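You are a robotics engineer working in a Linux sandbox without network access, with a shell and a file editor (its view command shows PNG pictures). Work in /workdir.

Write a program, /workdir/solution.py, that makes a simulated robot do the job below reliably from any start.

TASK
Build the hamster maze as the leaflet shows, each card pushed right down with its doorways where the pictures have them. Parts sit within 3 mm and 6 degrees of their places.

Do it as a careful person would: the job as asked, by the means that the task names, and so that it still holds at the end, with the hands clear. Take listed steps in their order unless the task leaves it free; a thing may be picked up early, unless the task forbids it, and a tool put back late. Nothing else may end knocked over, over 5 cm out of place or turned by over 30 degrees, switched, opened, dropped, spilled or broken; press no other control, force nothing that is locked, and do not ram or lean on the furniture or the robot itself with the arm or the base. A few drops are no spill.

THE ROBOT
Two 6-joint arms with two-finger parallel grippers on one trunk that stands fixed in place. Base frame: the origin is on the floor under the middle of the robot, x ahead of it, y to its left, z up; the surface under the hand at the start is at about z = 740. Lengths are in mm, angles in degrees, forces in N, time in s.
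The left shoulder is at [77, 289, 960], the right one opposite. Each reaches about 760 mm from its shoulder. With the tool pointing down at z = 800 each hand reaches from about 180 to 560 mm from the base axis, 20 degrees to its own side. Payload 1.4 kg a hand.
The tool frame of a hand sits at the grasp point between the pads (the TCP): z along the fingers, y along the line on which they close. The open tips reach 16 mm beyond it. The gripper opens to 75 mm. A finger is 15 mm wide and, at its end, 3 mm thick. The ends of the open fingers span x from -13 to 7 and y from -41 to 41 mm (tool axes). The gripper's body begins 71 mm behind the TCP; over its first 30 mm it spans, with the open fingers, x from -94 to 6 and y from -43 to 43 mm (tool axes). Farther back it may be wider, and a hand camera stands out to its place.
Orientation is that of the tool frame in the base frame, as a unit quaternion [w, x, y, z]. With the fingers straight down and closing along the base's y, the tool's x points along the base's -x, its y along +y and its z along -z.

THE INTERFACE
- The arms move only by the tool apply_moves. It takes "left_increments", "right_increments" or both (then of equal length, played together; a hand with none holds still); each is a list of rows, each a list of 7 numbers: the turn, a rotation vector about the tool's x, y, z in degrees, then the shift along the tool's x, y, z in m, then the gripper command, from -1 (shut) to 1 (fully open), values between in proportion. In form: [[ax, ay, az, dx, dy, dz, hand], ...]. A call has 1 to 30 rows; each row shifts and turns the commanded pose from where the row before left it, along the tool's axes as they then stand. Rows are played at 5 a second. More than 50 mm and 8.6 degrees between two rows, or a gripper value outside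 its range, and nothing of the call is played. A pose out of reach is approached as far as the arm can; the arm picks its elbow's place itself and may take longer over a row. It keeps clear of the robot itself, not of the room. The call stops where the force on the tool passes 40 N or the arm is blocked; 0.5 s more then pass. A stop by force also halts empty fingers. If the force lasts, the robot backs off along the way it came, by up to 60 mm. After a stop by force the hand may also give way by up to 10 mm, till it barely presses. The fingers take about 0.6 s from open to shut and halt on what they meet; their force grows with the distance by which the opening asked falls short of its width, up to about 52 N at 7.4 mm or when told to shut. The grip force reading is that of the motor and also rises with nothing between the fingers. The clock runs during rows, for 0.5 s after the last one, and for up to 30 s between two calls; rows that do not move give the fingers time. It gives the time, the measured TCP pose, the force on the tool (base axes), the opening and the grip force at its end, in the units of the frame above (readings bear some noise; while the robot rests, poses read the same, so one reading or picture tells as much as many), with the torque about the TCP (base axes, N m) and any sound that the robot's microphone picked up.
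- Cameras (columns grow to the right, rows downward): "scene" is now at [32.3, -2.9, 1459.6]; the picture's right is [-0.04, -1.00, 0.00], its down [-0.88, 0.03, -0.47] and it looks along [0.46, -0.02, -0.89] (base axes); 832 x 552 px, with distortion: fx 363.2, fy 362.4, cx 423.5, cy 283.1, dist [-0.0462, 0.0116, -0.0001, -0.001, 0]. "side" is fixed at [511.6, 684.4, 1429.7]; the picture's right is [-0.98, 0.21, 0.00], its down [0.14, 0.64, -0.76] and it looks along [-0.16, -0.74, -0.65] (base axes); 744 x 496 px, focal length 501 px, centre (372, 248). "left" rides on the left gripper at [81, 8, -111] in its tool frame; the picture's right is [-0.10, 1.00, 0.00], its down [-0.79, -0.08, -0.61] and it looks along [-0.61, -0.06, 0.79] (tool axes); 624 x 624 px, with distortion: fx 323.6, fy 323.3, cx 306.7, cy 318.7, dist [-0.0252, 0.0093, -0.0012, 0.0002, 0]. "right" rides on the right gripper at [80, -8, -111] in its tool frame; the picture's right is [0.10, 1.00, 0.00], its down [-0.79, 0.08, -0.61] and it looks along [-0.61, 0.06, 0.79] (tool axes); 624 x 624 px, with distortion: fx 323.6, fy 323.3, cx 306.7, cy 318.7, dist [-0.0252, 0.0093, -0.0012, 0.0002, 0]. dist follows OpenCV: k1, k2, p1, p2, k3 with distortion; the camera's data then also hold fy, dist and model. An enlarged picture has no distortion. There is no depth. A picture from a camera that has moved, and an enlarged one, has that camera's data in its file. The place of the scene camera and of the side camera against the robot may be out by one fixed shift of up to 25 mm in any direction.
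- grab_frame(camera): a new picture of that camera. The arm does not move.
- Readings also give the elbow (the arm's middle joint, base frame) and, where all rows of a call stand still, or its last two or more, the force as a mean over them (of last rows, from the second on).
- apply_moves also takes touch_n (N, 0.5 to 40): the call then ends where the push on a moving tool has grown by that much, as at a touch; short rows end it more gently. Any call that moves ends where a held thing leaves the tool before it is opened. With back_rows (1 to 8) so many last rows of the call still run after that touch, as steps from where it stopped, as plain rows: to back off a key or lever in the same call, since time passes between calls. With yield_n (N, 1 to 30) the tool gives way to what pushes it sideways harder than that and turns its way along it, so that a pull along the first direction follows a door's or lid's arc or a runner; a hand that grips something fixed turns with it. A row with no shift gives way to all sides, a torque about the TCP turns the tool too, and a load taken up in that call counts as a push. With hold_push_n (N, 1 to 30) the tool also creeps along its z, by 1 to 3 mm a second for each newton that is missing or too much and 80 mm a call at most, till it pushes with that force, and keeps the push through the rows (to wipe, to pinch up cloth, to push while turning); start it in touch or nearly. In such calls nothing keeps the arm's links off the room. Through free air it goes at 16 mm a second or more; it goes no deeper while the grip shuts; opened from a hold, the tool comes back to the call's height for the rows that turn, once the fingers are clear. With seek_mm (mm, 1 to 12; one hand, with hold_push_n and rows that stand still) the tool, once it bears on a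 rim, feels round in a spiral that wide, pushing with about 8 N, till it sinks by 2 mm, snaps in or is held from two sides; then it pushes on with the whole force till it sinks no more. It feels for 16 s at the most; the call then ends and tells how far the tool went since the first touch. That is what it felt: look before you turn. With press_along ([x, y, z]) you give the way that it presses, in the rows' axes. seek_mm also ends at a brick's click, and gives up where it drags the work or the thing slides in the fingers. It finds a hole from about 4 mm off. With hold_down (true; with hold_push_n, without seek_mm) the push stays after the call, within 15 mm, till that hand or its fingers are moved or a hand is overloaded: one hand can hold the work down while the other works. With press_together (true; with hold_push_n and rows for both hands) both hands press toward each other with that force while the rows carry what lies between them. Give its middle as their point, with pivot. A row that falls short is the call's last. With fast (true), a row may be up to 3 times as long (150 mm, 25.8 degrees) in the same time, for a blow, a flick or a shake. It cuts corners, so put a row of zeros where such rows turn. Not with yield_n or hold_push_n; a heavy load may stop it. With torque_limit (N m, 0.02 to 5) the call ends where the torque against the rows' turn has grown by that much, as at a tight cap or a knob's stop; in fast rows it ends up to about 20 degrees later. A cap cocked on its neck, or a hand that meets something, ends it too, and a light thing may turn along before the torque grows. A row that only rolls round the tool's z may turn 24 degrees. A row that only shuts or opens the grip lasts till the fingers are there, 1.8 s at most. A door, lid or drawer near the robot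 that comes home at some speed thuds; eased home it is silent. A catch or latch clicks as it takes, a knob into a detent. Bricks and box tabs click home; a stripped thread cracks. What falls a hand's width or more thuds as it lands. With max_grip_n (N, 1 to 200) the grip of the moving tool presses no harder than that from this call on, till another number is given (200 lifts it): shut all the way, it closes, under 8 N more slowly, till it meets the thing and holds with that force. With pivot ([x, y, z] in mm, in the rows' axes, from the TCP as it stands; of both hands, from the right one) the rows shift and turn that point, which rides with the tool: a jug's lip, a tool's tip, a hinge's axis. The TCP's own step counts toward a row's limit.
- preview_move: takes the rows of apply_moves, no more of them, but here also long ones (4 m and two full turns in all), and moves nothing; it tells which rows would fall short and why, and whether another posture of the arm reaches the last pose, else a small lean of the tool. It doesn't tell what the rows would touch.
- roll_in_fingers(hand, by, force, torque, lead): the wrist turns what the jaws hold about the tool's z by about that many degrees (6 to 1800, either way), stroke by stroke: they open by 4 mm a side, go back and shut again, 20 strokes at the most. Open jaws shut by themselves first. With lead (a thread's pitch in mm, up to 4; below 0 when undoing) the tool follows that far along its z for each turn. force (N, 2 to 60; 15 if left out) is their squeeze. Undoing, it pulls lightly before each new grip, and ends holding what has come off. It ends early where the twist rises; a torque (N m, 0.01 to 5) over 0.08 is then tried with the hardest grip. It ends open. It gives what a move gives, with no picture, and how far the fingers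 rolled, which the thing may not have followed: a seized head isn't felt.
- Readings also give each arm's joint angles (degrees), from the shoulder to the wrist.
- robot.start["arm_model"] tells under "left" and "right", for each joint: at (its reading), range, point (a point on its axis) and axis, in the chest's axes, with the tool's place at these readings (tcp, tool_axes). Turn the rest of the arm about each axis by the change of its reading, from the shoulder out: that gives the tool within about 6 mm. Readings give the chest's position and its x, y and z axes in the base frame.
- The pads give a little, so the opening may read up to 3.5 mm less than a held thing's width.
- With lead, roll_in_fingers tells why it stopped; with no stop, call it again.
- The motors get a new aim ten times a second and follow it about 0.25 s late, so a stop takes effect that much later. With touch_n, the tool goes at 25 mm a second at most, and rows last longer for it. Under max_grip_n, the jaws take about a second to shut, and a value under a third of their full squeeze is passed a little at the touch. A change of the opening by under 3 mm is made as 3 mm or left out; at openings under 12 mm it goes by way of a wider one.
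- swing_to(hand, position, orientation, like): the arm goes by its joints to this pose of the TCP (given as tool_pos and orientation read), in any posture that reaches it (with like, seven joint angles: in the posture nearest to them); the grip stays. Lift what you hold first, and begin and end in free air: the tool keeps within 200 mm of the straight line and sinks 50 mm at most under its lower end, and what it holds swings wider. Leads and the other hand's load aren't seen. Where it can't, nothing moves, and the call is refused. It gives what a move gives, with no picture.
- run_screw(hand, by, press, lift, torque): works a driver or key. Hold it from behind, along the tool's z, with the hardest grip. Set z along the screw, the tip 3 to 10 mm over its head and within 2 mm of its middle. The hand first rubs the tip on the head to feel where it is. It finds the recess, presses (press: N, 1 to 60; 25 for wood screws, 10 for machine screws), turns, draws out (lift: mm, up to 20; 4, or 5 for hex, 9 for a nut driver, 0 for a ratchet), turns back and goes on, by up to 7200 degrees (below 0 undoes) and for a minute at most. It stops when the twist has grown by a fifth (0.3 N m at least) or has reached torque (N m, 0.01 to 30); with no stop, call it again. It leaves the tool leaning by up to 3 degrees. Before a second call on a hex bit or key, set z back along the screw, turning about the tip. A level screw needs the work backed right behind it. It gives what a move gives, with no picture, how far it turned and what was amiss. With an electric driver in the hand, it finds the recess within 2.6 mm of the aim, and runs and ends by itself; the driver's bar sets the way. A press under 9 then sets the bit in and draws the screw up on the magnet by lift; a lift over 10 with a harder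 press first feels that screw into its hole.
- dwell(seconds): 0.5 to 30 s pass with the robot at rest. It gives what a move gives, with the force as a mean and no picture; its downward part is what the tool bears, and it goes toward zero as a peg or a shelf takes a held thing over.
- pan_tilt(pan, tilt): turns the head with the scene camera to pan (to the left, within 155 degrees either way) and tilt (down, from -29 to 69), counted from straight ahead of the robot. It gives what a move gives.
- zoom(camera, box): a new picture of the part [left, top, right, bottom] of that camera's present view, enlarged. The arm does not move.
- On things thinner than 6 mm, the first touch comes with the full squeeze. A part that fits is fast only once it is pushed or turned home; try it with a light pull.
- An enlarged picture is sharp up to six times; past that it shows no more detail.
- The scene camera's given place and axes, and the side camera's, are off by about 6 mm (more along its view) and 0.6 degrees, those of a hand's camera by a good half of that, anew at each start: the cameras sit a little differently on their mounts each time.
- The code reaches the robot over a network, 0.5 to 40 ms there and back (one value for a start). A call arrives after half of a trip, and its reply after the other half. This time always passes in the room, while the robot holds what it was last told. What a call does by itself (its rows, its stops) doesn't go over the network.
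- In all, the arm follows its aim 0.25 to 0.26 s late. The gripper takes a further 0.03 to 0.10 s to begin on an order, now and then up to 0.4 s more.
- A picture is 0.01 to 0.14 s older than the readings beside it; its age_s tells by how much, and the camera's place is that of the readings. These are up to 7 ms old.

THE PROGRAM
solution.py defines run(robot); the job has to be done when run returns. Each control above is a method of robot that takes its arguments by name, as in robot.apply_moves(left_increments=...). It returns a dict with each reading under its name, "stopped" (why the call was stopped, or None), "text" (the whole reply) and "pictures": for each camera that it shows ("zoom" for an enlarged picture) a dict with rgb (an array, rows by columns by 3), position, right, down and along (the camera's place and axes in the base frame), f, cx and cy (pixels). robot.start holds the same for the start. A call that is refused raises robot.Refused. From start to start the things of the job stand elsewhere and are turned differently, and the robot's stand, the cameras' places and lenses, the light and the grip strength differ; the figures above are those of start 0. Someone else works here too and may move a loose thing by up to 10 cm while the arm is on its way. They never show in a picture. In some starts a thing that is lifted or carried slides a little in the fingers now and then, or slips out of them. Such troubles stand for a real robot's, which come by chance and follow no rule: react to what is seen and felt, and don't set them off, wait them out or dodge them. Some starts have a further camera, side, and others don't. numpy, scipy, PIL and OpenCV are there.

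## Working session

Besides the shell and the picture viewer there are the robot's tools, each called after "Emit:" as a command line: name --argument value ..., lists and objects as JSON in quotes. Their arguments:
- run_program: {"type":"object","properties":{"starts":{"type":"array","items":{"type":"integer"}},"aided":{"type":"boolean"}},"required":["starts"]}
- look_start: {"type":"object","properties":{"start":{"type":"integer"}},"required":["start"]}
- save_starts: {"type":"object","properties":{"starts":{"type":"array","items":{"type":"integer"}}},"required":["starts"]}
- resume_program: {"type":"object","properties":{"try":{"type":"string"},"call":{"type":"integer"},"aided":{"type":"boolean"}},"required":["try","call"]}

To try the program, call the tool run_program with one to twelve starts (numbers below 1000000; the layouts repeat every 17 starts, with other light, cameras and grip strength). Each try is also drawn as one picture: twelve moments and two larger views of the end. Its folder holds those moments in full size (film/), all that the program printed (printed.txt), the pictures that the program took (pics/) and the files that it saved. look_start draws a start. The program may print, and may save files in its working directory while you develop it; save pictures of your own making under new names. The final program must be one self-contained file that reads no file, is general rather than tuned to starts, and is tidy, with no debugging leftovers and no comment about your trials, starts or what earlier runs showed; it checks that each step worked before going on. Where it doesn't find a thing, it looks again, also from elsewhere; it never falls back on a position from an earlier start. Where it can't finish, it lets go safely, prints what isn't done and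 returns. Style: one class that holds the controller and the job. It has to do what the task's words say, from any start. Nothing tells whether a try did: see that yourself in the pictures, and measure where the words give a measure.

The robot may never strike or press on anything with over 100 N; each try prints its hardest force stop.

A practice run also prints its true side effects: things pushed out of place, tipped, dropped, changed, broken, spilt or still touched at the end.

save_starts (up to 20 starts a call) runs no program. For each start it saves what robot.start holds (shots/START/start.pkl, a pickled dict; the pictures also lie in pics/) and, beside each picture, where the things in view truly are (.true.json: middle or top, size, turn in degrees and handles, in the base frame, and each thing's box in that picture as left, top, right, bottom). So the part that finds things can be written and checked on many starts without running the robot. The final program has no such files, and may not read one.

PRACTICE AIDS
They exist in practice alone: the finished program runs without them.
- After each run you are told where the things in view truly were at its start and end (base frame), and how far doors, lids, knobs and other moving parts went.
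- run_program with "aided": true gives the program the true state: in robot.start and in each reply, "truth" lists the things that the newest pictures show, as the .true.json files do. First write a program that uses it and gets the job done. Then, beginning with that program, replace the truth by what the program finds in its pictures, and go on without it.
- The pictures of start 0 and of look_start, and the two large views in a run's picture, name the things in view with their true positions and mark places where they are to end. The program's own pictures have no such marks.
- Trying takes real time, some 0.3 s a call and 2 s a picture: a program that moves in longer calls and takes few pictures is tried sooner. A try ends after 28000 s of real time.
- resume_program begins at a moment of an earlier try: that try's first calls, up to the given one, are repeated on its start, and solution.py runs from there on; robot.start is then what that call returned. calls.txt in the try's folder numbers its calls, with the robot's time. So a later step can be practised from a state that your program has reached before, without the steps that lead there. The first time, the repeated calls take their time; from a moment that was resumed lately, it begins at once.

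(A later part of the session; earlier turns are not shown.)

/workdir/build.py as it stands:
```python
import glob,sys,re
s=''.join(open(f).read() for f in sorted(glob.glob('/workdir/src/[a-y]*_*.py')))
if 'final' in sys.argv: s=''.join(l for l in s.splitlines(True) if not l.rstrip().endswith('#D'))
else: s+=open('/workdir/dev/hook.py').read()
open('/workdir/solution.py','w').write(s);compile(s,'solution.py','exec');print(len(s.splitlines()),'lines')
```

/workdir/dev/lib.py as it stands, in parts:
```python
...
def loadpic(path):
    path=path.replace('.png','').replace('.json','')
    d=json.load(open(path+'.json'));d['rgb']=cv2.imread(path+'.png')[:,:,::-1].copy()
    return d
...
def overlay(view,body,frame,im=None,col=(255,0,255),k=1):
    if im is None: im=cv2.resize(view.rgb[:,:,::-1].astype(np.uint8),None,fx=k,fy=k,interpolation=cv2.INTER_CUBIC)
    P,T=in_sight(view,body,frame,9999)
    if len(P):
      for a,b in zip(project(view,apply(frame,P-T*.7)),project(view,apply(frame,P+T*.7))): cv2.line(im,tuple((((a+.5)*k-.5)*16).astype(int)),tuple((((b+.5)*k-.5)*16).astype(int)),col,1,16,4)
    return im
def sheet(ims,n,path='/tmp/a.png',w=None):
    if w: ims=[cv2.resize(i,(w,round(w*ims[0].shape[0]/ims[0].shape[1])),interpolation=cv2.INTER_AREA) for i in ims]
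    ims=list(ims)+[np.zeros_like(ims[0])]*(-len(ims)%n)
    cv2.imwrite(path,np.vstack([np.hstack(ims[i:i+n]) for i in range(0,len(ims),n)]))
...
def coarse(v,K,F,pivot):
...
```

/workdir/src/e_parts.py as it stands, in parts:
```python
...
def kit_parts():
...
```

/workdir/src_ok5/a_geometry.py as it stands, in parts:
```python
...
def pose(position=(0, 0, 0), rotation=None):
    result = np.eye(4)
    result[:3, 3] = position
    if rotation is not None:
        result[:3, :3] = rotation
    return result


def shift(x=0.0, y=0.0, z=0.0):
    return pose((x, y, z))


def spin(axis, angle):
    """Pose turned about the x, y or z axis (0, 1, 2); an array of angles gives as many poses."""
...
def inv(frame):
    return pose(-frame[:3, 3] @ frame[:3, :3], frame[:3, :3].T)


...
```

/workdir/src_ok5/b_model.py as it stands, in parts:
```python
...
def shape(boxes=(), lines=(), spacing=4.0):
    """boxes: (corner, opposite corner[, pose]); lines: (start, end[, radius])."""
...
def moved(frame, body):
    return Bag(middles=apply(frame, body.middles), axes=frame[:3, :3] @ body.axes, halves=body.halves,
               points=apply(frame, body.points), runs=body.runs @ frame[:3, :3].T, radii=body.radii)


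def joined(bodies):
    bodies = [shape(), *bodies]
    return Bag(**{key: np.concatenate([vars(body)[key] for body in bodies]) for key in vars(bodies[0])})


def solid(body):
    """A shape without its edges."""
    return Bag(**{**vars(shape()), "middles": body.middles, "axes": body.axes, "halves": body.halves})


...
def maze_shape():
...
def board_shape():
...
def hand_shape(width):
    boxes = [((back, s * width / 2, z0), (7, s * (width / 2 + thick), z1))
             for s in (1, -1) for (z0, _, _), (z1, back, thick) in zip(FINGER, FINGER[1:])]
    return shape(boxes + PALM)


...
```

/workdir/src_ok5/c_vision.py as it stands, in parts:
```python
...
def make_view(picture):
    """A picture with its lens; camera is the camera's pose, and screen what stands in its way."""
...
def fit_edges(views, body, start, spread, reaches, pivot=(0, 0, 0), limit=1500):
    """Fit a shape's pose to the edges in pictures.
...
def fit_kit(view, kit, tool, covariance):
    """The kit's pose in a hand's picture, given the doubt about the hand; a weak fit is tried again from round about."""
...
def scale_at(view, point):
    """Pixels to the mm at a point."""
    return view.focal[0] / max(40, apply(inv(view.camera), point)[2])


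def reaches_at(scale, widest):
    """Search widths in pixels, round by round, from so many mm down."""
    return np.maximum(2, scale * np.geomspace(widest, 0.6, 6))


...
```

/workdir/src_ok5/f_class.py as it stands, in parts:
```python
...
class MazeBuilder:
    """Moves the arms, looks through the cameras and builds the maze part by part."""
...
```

```bash
cd /workdir; ./L 505 | awk '/PICK/{p=1} p' | cut -c1-200; for s in 522 539 556; do ./L $s | grep "closely\|TRUE held\|CAUGHT\|PICK" | cut -c1-170; done; sed -n '/^def flag_shape/,/^def /p' src/b_model.py; sed -n '/^def fit_racked/,/^def /p' src/c_vision.py
```

```text
 21 PICK flag left 4.2 width 8 span 8 gape 22 [0.01 -0.09 -1.] [99.97 345.31 93.03]
 22 route 1 0.0 66
 26 look left 0.83 660 [2.65 -0.59 10.5 0.38 -0.06 -0.04] [0.13 0.21 0.24 0.03]
 26 standing 0.78 75 [-0.11 -0.18 0. 0.6 0. -0.18] [0.65 0.1 0.2 0.2 0.1 0.26]
 35 look left 0.83 798 [-0.07 -0.48 0.05 0.18 0.05 -0.02] [0.1 0.15 0.2 0.03]
 35 standing 0.81 78 [-0.1 -0.03 -0. 0.42 0. -0.13] [0.48 0.09 0.2 0.18 0.1 0.24]
 38 look left 0.83 652 [0.08 -0.51 -0.14 0.04 -0.11 -0.01] [0.08 0.14 0.21 0.03]
 38 standing 0.69 63 [0.18 -0.05 0.01 0.41 0. -0.12] [0.47 0.09 0.2 0.18 0.1 0.27]
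 38 at grasp [0.3 -0.47 -0.36 -0.05 0.12 -0.]
 39 width 6.5
 40 look left 0.84 574 [-0.03 -0.22 -0.01 0.04 -0.02 0.02] [0.08 0.15 0.22 0.03]
 43 look left 0.81 662 [0.14 0.57 1.28 0.13 0.12 0.02] [0.24 0.19 0.28 0.04]
 43 held 0.86 62 [0. 0.18 0. 0.26 0. -0.14] slid 0.85 60 [0. 0.01 2.95] 6.04 
 43 TRUE held minus est [-0.92 -0.74 0.69] tilt 0 est 0.85
 43 PLACE 1.7 [104.5 -31. 6.] [0. 0. 1.] True
 43 route 6 0.0 55
 46 look left 0.79 635 [-0.71 -1. -0.26 -0.24 0.1 0.08] [0.24 0.25 0.3 0.04]
 49 overview 0.82 [-0.09 0.07 0.32 0.07 0. 0.02]
 50 side view scene 0.9 421 [0.2 0.16 0.05 -0.07 0.05 -0.05] [0.24 0.13 0.35]
 50 closely 0.78 92 [-1.06 -0.14 -0.08 0.2 -0.13 0.16] slid 0.78 92 [-1.07 -0.15 -0.12] 0.2 
 50 TRUE held minus est [-0.05 -0.55 0.23] tilt 1 est 0.43
 55 look left 0.79 780 [-0.11 -0.98 0.92 -0.06 0.08 0.02] [0.13 0.16 0.2 0.03]
 55 held 0.75 54 [0. 0.01 0. -0.12 -0. 0.13] slid 0.86 63 [0.01 1.33 1.61] 4.26 
 55 TRUE held minus est [-0.02 0.25 -0.36] tilt 1 est 0.29
 55 hover [-0.21 -0.88 26.5 -0.21 -0.88 26.5] 1.57
 57 down [-0.82 -2.57 22.91 -0.52 0.37 -0.28]
 59 down [0.07 0.06 15.49 0.01 0.09 0.03]
 61 down [0.12 0.06 8.77 0.03 -0.11 0.11]
 63 down [0.25 0.14 2.51 -0.24 0.02 0.1]
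 65 down [0.2 -0.11 -1.07 0.02 -0.08 -0.09]
 65 IN flag True
 70 route 1 0.0 58
 75 overview 0.82 [-0.04 -0.01 0.09 -0.02 0.04 -0.]
 76 side view scene 0.87 684 [0.11 0.11 0.21 0.01 0.03 -0.02] [0.13 0.04 0.21]
 76 route 1 0.0 45
 79 look left 0.78 638 [-1.1 -1.59 -0.77 -0.1 -0.64 -0.14] [0.26 0.14 0.1 0.04]
 79 TRUE black maze flag [105. -49. 63.] yaw -91.0 tilt 0 foot 6.0
 79 inspect left 0.77 158 [0.03 -0.41 -0.14 -0.57 -0.14 -2.38] [0.41 0.67 0.28 0.45 0.24 0.55]
 79 swivel [0.03 -0.41 -0.14 -0.58 -0.13 -0.43]
 79 placed True
 79 route 1 0.0 45
 21 PICK flag left 4.4 width 8 span 8 gape 22 [0.02 -0.17 -0.98] [99.86 346.61 84.95]
 41 TRUE held minus est [-0.58 -0.2 0.01] tilt 1 est 1.14
 48 closely 0.96 104 [-0.82 -0.1 -0.39 -0.18 -0.06 -0.11] slid 0.97 104 [-0.8 0.66 -0.11] 2.43 
 48 TRUE held minus est [-0.39 -0.29 0.36] tilt 1 est 1.02
 57 TRUE held minus est [-0.22 0.35 0.65] tilt 1 est 0.54
 21 PICK flag left 4.2 width 8 span 8 gape 22 [0.02 -0.17 -0.98] [99.86 346.61 84.95]
 41 TRUE held minus est [-0.07 -0.03 0.41] tilt 1 est 1.1
 48 closely 0.92 82 [-0.12 0.04 0. 0.05 0.07 -0.52] slid 0.9 75 [-0.15 -1.31 0.1] 2.38 
 48 TRUE held minus est [-0.07 -0.7 1.21] tilt 1 est 0.48
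 51 TRUE held minus est [-0.34 0.04 0.58] tilt 1 est 0.51
 60 TRUE held minus est [0.09 -0.28 0.78] tilt 1 est 0.45
 21 PICK flag left 4.5 width 8 span 8 gape 22 [0.01 -0.09 -1.] [99.97 345.31 93.03]
 43 TRUE held minus est [0.08 -0.24 0.99] tilt 1 est 1.51
 50 closely 0.87 104 [-0.32 0.1 0.27 0.05 -0.15 0.37] slid 0.87 105 [-0.33 0.81 -0.14] 1.3 
 50 TRUE held minus est [-0.65 -0.01 0.83] tilt 1 est 0.69
 53 TRUE held minus est [0.02 0.51 1.] tilt 1 est 0.39
 62 TRUE held minus est [-0.02 -0.03 1.06] tilt 2 est 1.37
def flag_shape():
    pennant = shape([((4, -0.5, 93), (20, 0.5, 105)), ((20, -0.5, 98), (36, 0.5, 100))],
                    chain([(4, 0, 112), (40, 0, 99), (4, 0, 86)]), 1.5)
    return joined([post(0, 0, 4, 0, 115), pennant, shape(lines=circle(0, 0, 4, 0.3, 8) + circle(0, 0, 4, 115, 8))])


def leaflet_shape():
def fit_racked(view, part):
    """Fit a card or the flag in its rack, where it may lean to either side."""
    fits = [fit_edges([view], part.shape, part.pose @ spin(0, tilt), [1, 0.5, 0.2, 2, 0.1, 0.3], (6, 4, 3, 2, 2), part.middle)
            for tilt in RACK_TILTS]
    return max(fits, key=lambda fit: fit.share + 0.08 * (fit is fits[0]))


def cup_purple(view):
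```

```bash
cd /workdir; cat > dev/t97.py <<'E'
exec(open('/workdir/dev/lib.py').read())
L=[];MazeBuilder.log=lambda s,*a:L.append(a)
D='/workdir/runs/055_start505/pics/';mount=[k for k in pickle.load(open('/workdir/runs/056_start505/log.pkl','rb'))[0] if k['hand']=='left'][0]['mount']
parts=kit_parts();flagp=parts[-1];B=shift(-373,-160,-757)
K=joined([maze_shape(),board_shape()]+[solid(moved(p.goal,p.shape)) for p in parts[:-1]])
def hand(n):
    v=make_view(loadpic(D+'%d_left'%n));v.camera=B@v.given;v.screen=moved(v.camera@inv(mount),hand_shape(6.5))
    f=coarse(v,K,np.eye(4),v.camera[:3,3]);v.camera=inv(f.pose)@v.camera;v.tool=v.camera@inv(mount)
    v.screen=moved(v.tool,hand_shape(6.5));f=fit_edges([v],K,np.eye(4),[3,3,3,1,1,1],[4,3,2,2],v.tool[:3,3]);v.camera=inv(f.pose)@v.camera;v.tool=v.camera@inv(mount)
    v.screen=joined([moved(v.tool,hand_shape(6.5)),solid(K)]);v.share=f.share;return v
def head(n,tool):
    v=make_view(loadpic(D+'%d_scene'%n));v.camera=B@v.given;v.screen=moved(tool,hand_shape(6.5))
    f=max((fit_edges([v],K,shift(x,y),[20,20,15,1,1,2],[12,8,6,4,3,2,2]) for x in(-15,0,15) for y in (-15,0,15)),key=lambda f:f.share);v.camera=inv(f.pose)@v.camera
    z=make_view(loadpic(D+'%d_zoom'%(n+1)));z.camera=v.camera@inv(v.given)@z.camera;z.screen=v.screen
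    p=tool[:3,3];g=fit_edges([z],K,np.eye(4),[1.5]*3+[.2]*3,reaches_at(scale_at(z,p),3),p);z.camera=inv(g.pose)@z.camera;z.screen=joined([v.screen,solid(K)]);z.share=(f.share,g.share);return z
if __name__=='__main__':
    out={}
    for n in (1034,1037,1040,1051,1070,1088,1110,1128,1188,1249,1252,1273,1300): out[n]=hand(n);print(n,round(out[n].share,2),out[n].tool[:3,3],out[n].tool[:3,2])
    for n,h in ((1043,1040),(1073,1070),(1091,1088),(1113,1110),(1255,1252),(1276,1273),(1303,1300)): out[n]=head(n,out[h].tool);print(n,out[n].share)
    pickle.dump({k:vars(v) for k,v in out.items()},open('/tmp/v505.pkl','wb'))
E
python3 dev/t97.py
```

```text
Traceback (most recent call last):
  File "/workdir/dev/t97.py", line 18, in <module>
    for n in (1034,1037,1040,1051,1070,1088,1110,1128,1188,1249,1252,1273,1300): out[n]=hand(n);print(n,round(out[n].share,2),out[n].tool[:3,3],out[n].tool[:3,2])
                                                                                        ~~~~^^^
  File "/workdir/dev/t97.py", line 8, in hand
    f=coarse(v,K,np.eye(4),v.camera[:3,3]);v.camera=inv(f.pose)@v.camera;v.tool=v.camera@inv(mount)
  File "<string>", line 32, in coarse
NameError: name 'rank_poses' is not defined. Did you mean: 'board_poses'?
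```

```bash
cd /workdir; sed -n '/^def search/,/^def [a-z_]*(.*):$/p' src/c_vision.py | head -30; sed -n '/^def fit_kit/,/^def [a-e,g-z]/p' src/c_vision.py; python3 - <<'E'
s=open('/workdir/dev/t97.py').read()
s=s.replace("f=coarse(v,K,np.eye(4),v.camera[:3,3]);","t=v.camera@inv(mount);f=fit_kit(v,K,t,np.diag(np.array([14,14,14,3,3,3.])**2));")
open('/workdir/dev/t97.py','w').write(s)
E
python3 dev/t97.py
```

```text
def search(view, body, start, trials, spread, width, pivot=(0, 0, 0), enough=0.75, count=4):
    """Fit a shape from the best few trial poses that differ; gives the best fit."""
    fits, tried = [], []
    for trial in np.asarray(trials)[np.argsort(-edge_scores(view, body, start, trials, width))]:
        if all(np.abs(gap(trial, other) / spread).max() > 0.5 for other in tried):
            tried.append(trial)
            fits.append(fit_edges([view], body, trial, spread, [2.5 * width, 1.5 * width, 5, 3, 2, 2], pivot, 800))
            if len(fits) == count or fits[-1].share > enough:
                break
    return max(fits, key=lambda fit: fit.share)


def likely_poses(view, body, anchor, covariance):
def fit_kit(view, kit, tool, covariance):
    """The kit's pose in a hand's picture, given the doubt about the hand; a weak fit is tried again from round about."""
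    doubt, pivot = np.sqrt(np.diag(covariance)), tool[:3, 3]
    spread = np.repeat([2 + 2 * doubt[:3].max(), 0.6 + 2 * doubt[3:].max()], 3)
    fits = [fit_edges([view], kit, np.eye(4), spread, [10, 6, 4, 3, 2, 2], pivot)]
    for wide in (1.2, 2):
        if max(fit.share for fit in fits) < 0.78:
            trials = likely_poses(view, kit, tool, wide**2 * (covariance + np.diag([9, 9, 9, 0.5, 0.5, 0.5])))
            fits.append(search(view, kit, np.eye(4), trials, np.maximum(spread, [8, 8, 8, 2, 2, 2]), 4, pivot, 0.78))
    for step in np.vstack([np.eye(3), -np.eye(3)]) * 4:
        best = max(fits, key=lambda fit: fit.share)
        if best.share < 0.78:
            fits.append(fit_edges([view], kit, pose(step) @ best.pose, spread + 2, [6, 5, 4, 3, 2, 2], pivot))
    return max(fits, key=lambda fit: fit.share)


def scale_at(view, point):
1034 0.75 [105.2  -30.08  87.9 ] [ 0.06 -0.24 -0.97]
1037 0.75 [103.56 -29.04 125.44] [ 0.04 -0.23 -0.97]
1040 0.67 [102.55 -29.51 155.01] [ 0.01 -0.26 -0.97]
1051 0.67 [104.54 -30.66 125.12] [ 0.03 -0.27 -0.96]
1070 0.65 [103.67 -28.2  111.91] [ 0.03 -0.31 -0.95]
1088 0.69 [105.16 -36.16 111.78] [ 0.04 -0.27 -0.96]
1110 0.7 [104.93 -37.6  111.88] [ 0.03 -0.27 -0.96]
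1128 0.73 [105.08 -39.13 111.97] [ 0.03 -0.27 -0.96]
1188 0.64 [103.8  -35.62 112.09] [ 0.03 -0.27 -0.96]
1249 0.92 [ 99.43 344.08 125.19] [-0.01 -0.   -1.  ]
1252 0.67 [ 95.62 -29.59 170.87] [-0.01 -0.   -1.  ]
1273 0.64 [102.92 -29.38 124.29] [-0.   -0.05 -1.  ]
1300 0.68 [103.39 -30.5  124.17] [ 0.   -0.04 -1.  ]
1043 (np.float64(0.787162126492088), np.float64(0.8551866276225505))
1073 (np.float64(0.8086250023705264), np.float64(0.8090549133191614))
1091 (np.float64(0.7694863970934723), np.float64(0.7836181629358869))
1113 (np.float64(0.7657291955609495), np.float64(0.7935631187207286))
1255 (np.float64(0.7342821668495114), np.float64(0.7924714733861971))
1276 (np.float64(0.737584534474959), np.float64(0.7929306806348588))
1303 (np.float64(0.7432412884958709), np.float64(0.7859109138368876))
```

```bash
cd /workdir/runs/055_start505; python3 - <<'E'
import cv2,numpy as np,glob
ims=[]
for n in '949 979 1005 1016 1044 1074'.split():
    im=cv2.imread(f'pics/{n}_zoom.png');im=cv2.resize(im,(540,360),interpolation=cv2.INTER_CUBIC);cv2.putText(im,n,(5,20),0,.6,(0,0,255),2);ims.append(im)
top=np.vstack([np.hstack(ims[:3]),np.hstack(ims[3:])]);ims=[]
for n in '942 957 966 975 986 1001 1019 1024 1027 1030 1034 1037'.split():
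    im=cv2.imread(f'pics/{n}_left.png');h,w=im.shape[:2]
    im=im[int(h*.18):int(h*.62),int(w*.28):int(w*.72)]
    im=cv2.resize(im,(270,270),interpolation=cv2.INTER_CUBIC);im=(255*(im/255.)**.7).astype(np.uint8)
    cv2.putText(im,n,(5,20),0,.6,(0,0,255),2);ims.append(im)
cv2.imwrite('/tmp/m3.png',np.vstack([top,np.hstack(ims[:6]),np.hstack(ims[6:])]))
E
```

```text
(no output)
```

View /tmp/m3.png

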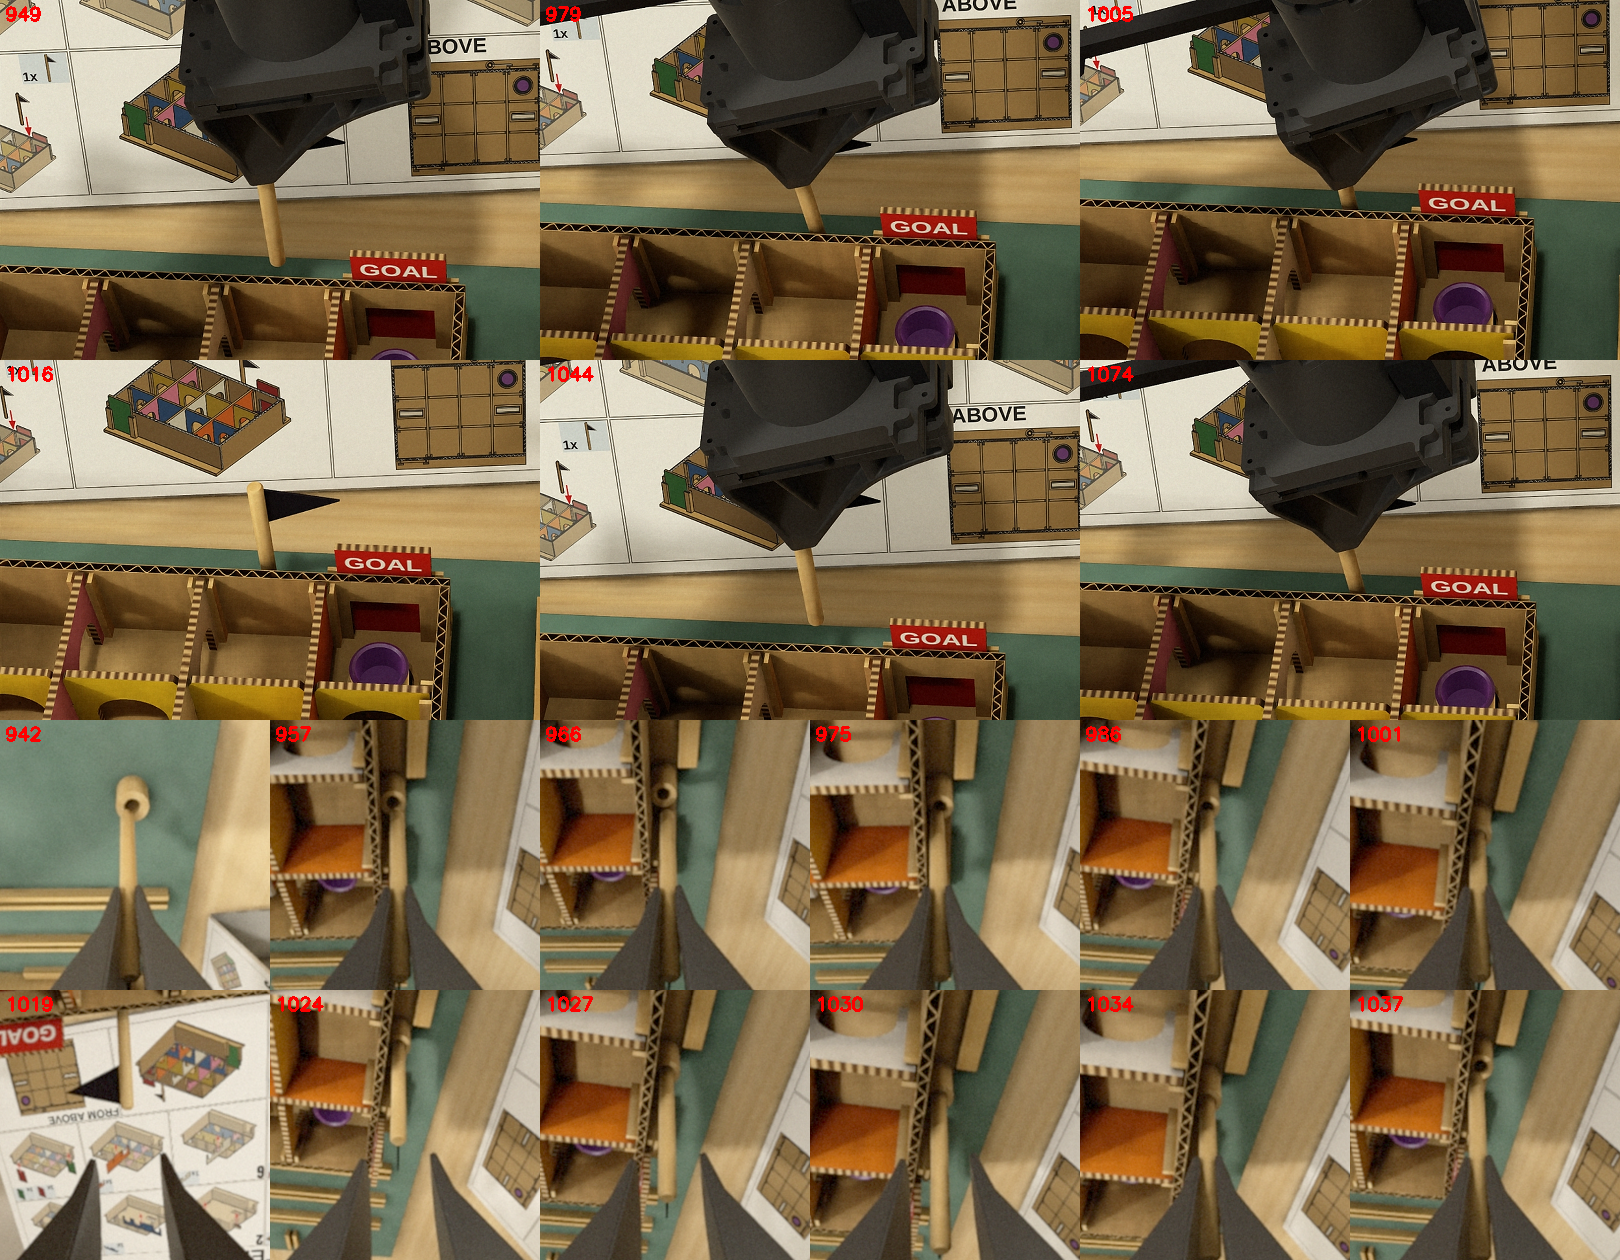

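```bash
cd /workdir; cat > dev/t98.py <<'E'
s=open('/workdir/dev/t97.py').read();exec(s[:s.index("if __name__")])
V={k:Bag(**v) for k,v in pickle.load(open('/tmp/v505.pkl','rb')).items()}
ims=[]
h0=inv(V[1034].tool)@flagp.goal
for n in (1040,1051,1070,1088,1110,1273):
    v=V[n];scr=v.screen;v.screen=joined([moved(v.tool,hand_shape(6.5)),solid(moved(v.tool@h0,flagp.shape))]);row=[]
    for dy in range(-10,11,2):
        f=fit_edges([v],K,shift(0,dy)@pose(v.tool[:3,3])@spin(0,0)@inv(pose(v.tool[:3,3])),[4,4,4,1.2,1.2,1.2],[10,6,4,3,2,2],v.tool[:3,3]);row.append('%.1f:%.2f'%((inv(f.pose)@v.tool)[1,3],f.share))
    print(n,*row,f.count,f.doubt)
    if n in(1070,1088): ims.append(overlay(v,K,np.eye(4),k=1.4))
    v.screen=scr
for n,h in ((1073,1070),(1091,1088)):
    z=V[n];im=overlay(z,flagp.shape,V[h].tool@h0,k=874/z.rgb.shape[1],col=(0,255,0));ims.append(np.pad(im,((0,874-im.shape[0]),(0,0),(0,0))))
sheet(ims,2)
E
python3 dev/t98.py
```

```text
1040 -23.2:0.44 -23.0:0.49 -26.0:0.68 -27.0:0.70 -29.5:0.78 -29.5:0.78 -29.5:0.77 -29.5:0.77 -30.4:0.69 -33.8:0.58 -35.0:0.59 577.2748132750858 [0.2  0.31 0.27 0.06 0.08 0.05]
1051 -19.9:0.53 -24.2:0.52 -27.1:0.63 -30.6:0.77 -30.6:0.77 -30.6:0.77 -30.7:0.77 -30.6:0.77 -32.7:0.58 -34.1:0.59 -37.0:0.56 451.689497155312 [0.16 0.32 0.28 0.07 0.08 0.06]
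1070 -17.9:0.51 -21.1:0.60 -24.8:0.66 -27.2:0.70 -28.2:0.74 -28.2:0.75 -28.2:0.74 -28.2:0.72 -30.4:0.62 -30.5:0.64 -31.9:0.61 465.3386626020074 [0.13 0.37 0.26 0.07 0.08 0.06]
1088 -25.2:0.49 -30.2:0.56 -34.6:0.70 -36.1:0.75 -36.1:0.74 -36.2:0.74 -36.2:0.74 -37.7:0.61 -37.8:0.62 -41.1:0.57 -44.7:0.46 362.83421245851787 [0.16 0.3  0.34 0.1  0.09 0.06]
1110 -26.6:0.52 -31.1:0.64 -35.6:0.71 -36.9:0.71 -37.5:0.76 -37.5:0.75 -37.6:0.75 -37.6:0.70 -39.2:0.61 -43.4:0.55 -44.1:0.48 377.619519950822 [0.14 0.26 0.3  0.09 0.08 0.06]
1273 -17.9:0.46 -23.1:0.50 -25.7:0.55 -26.5:0.58 -29.3:0.72 -29.4:0.72 -29.4:0.72 -29.3:0.72 -33.7:0.56 -36.1:0.57 -36.2:0.57 424.9709456562996 [0.17 0.23 0.26 0.07 0.08 0.05]
```

View /tmp/a.png

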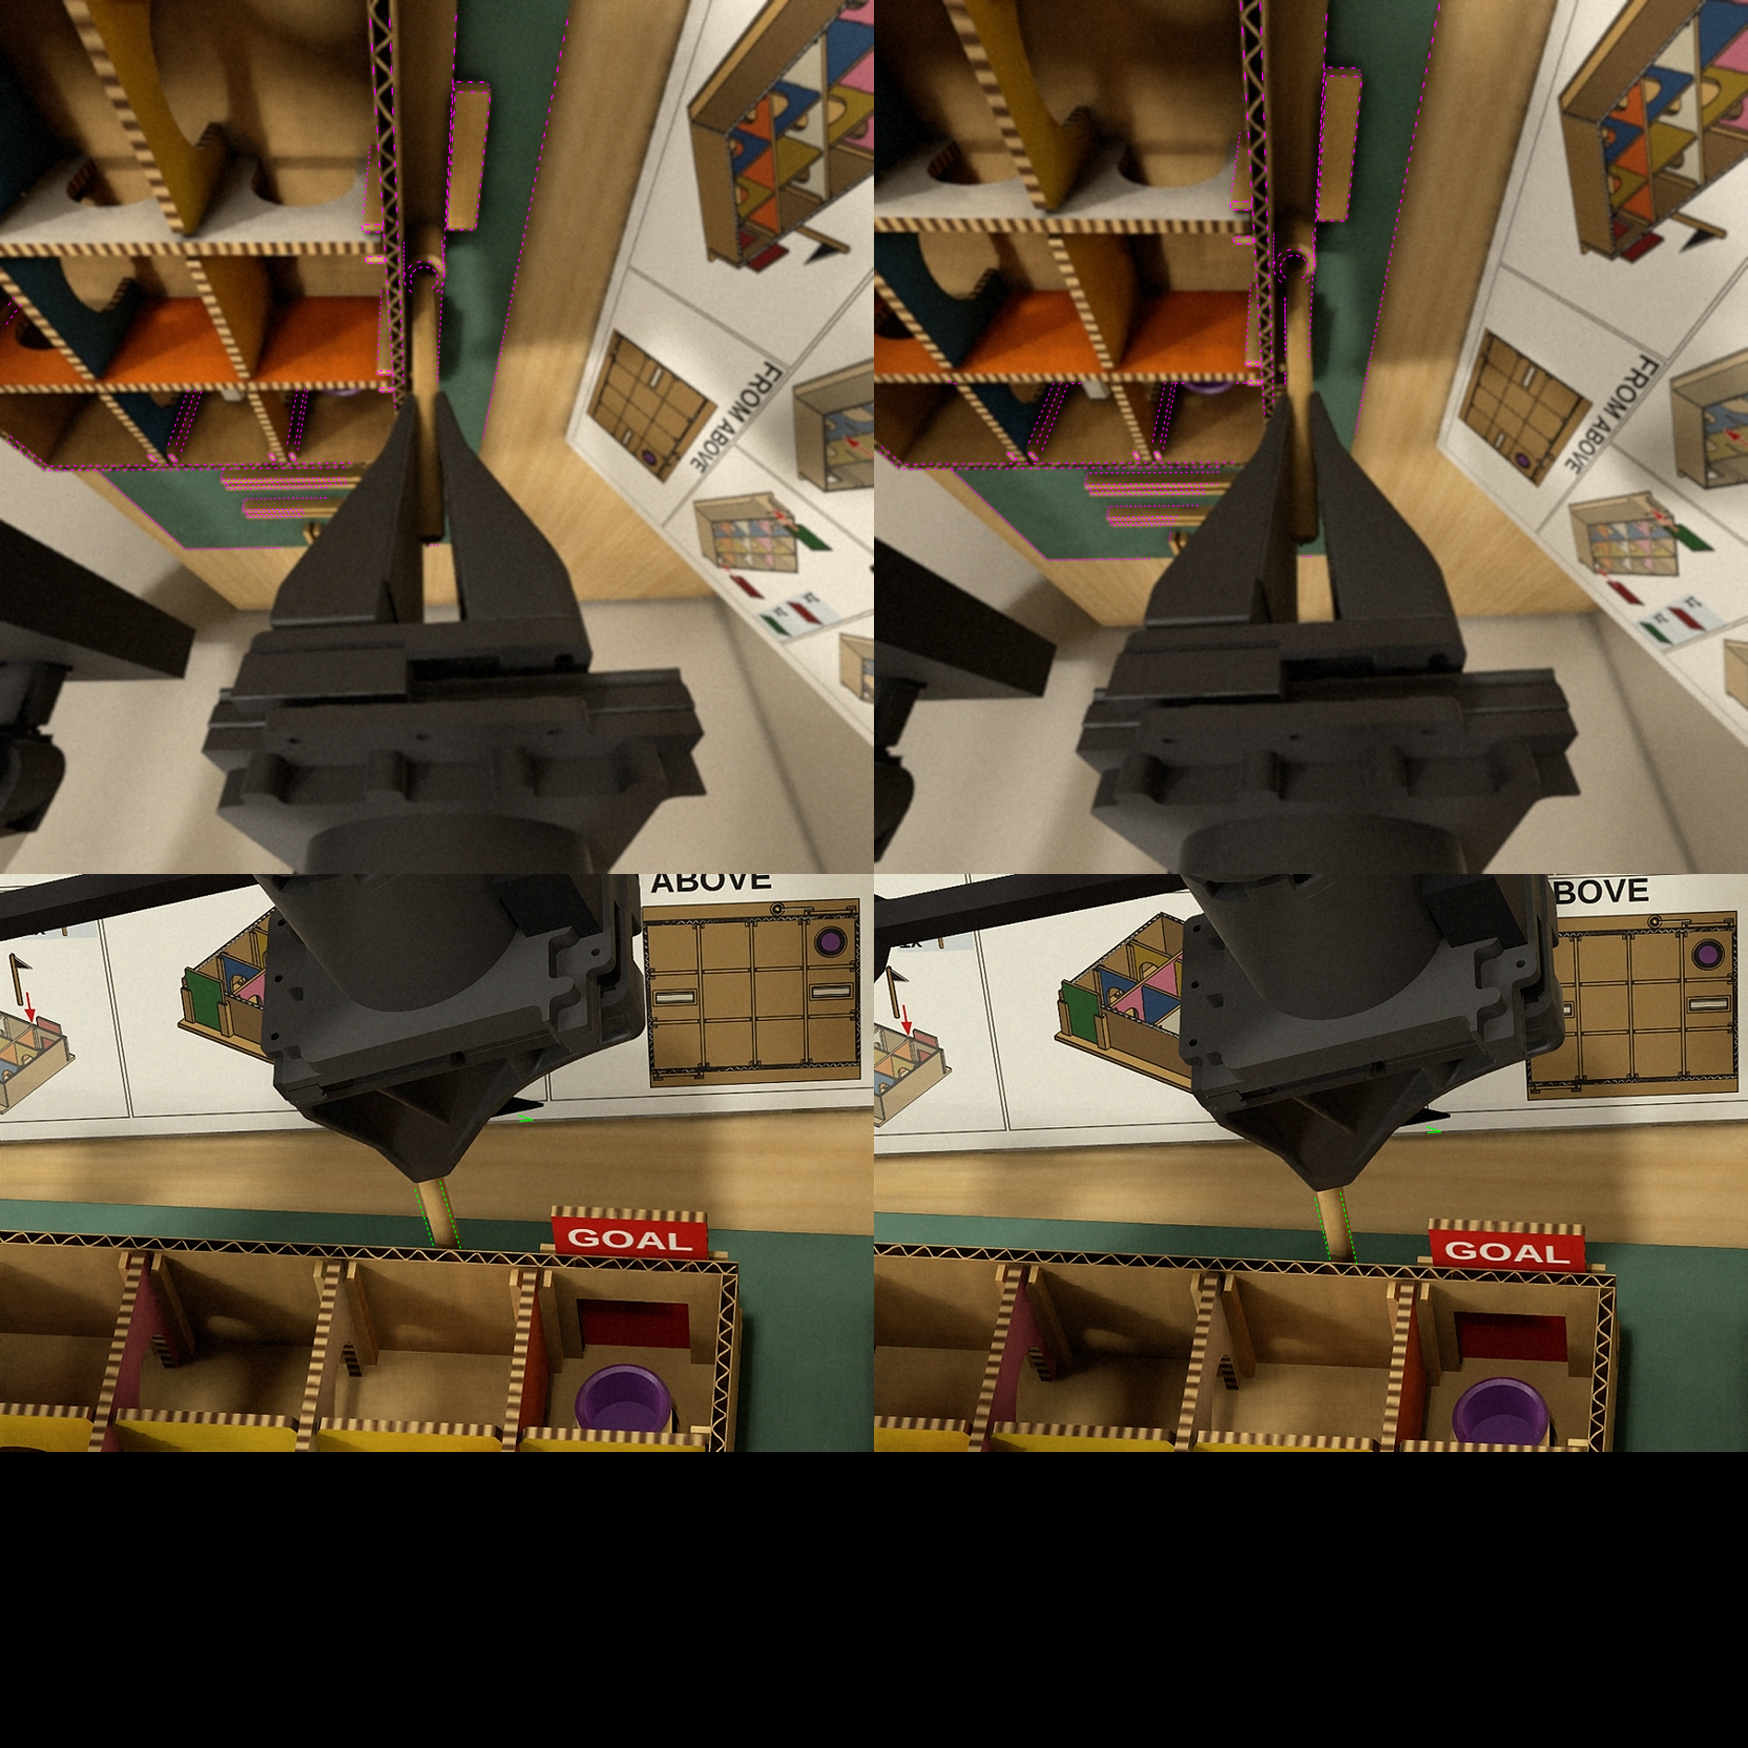

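```bash
cd /workdir && python3 build.py final && md5sum solution.py final_candidate_4.py && wc -l solution.py && ls src && ls dev | tail -50
```

```text
2014 lines
bdd21a8efbf96fcaba51111e3b80fd91  solution.py
bdd21a8efbf96fcaba51111e3b80fd91  final_candidate_4.py
2014 solution.py
a_geometry.py
b_model.py
c_vision.py
d_arm.py
e_parts.py
f_class.py
g_see.py
h_job.py
y_run.py
t43.py
t44.py
t45.py
t46.py
t47.py
t48.py
t5.py
t50.py
t51.py
t52.py
t53.py
t54.py
t55.py
t56.py
t57.py
t58.py
t59.py
t6.py
t60.py
t61.py
t7.py
t70.py
t71.py
t72.py
t73.py
t74.py
t75.py
t8.pkl
t8.py
t80.py
t81.py
t82.py
t83.py
t84.py
t85.py
t86.py
t9.py
t90.py
t91.py
t92.py
t93.py
t94.py
t95.py
t96.py
t97.py
t98.py
tri.py
truths.py
v.py
z.py
```

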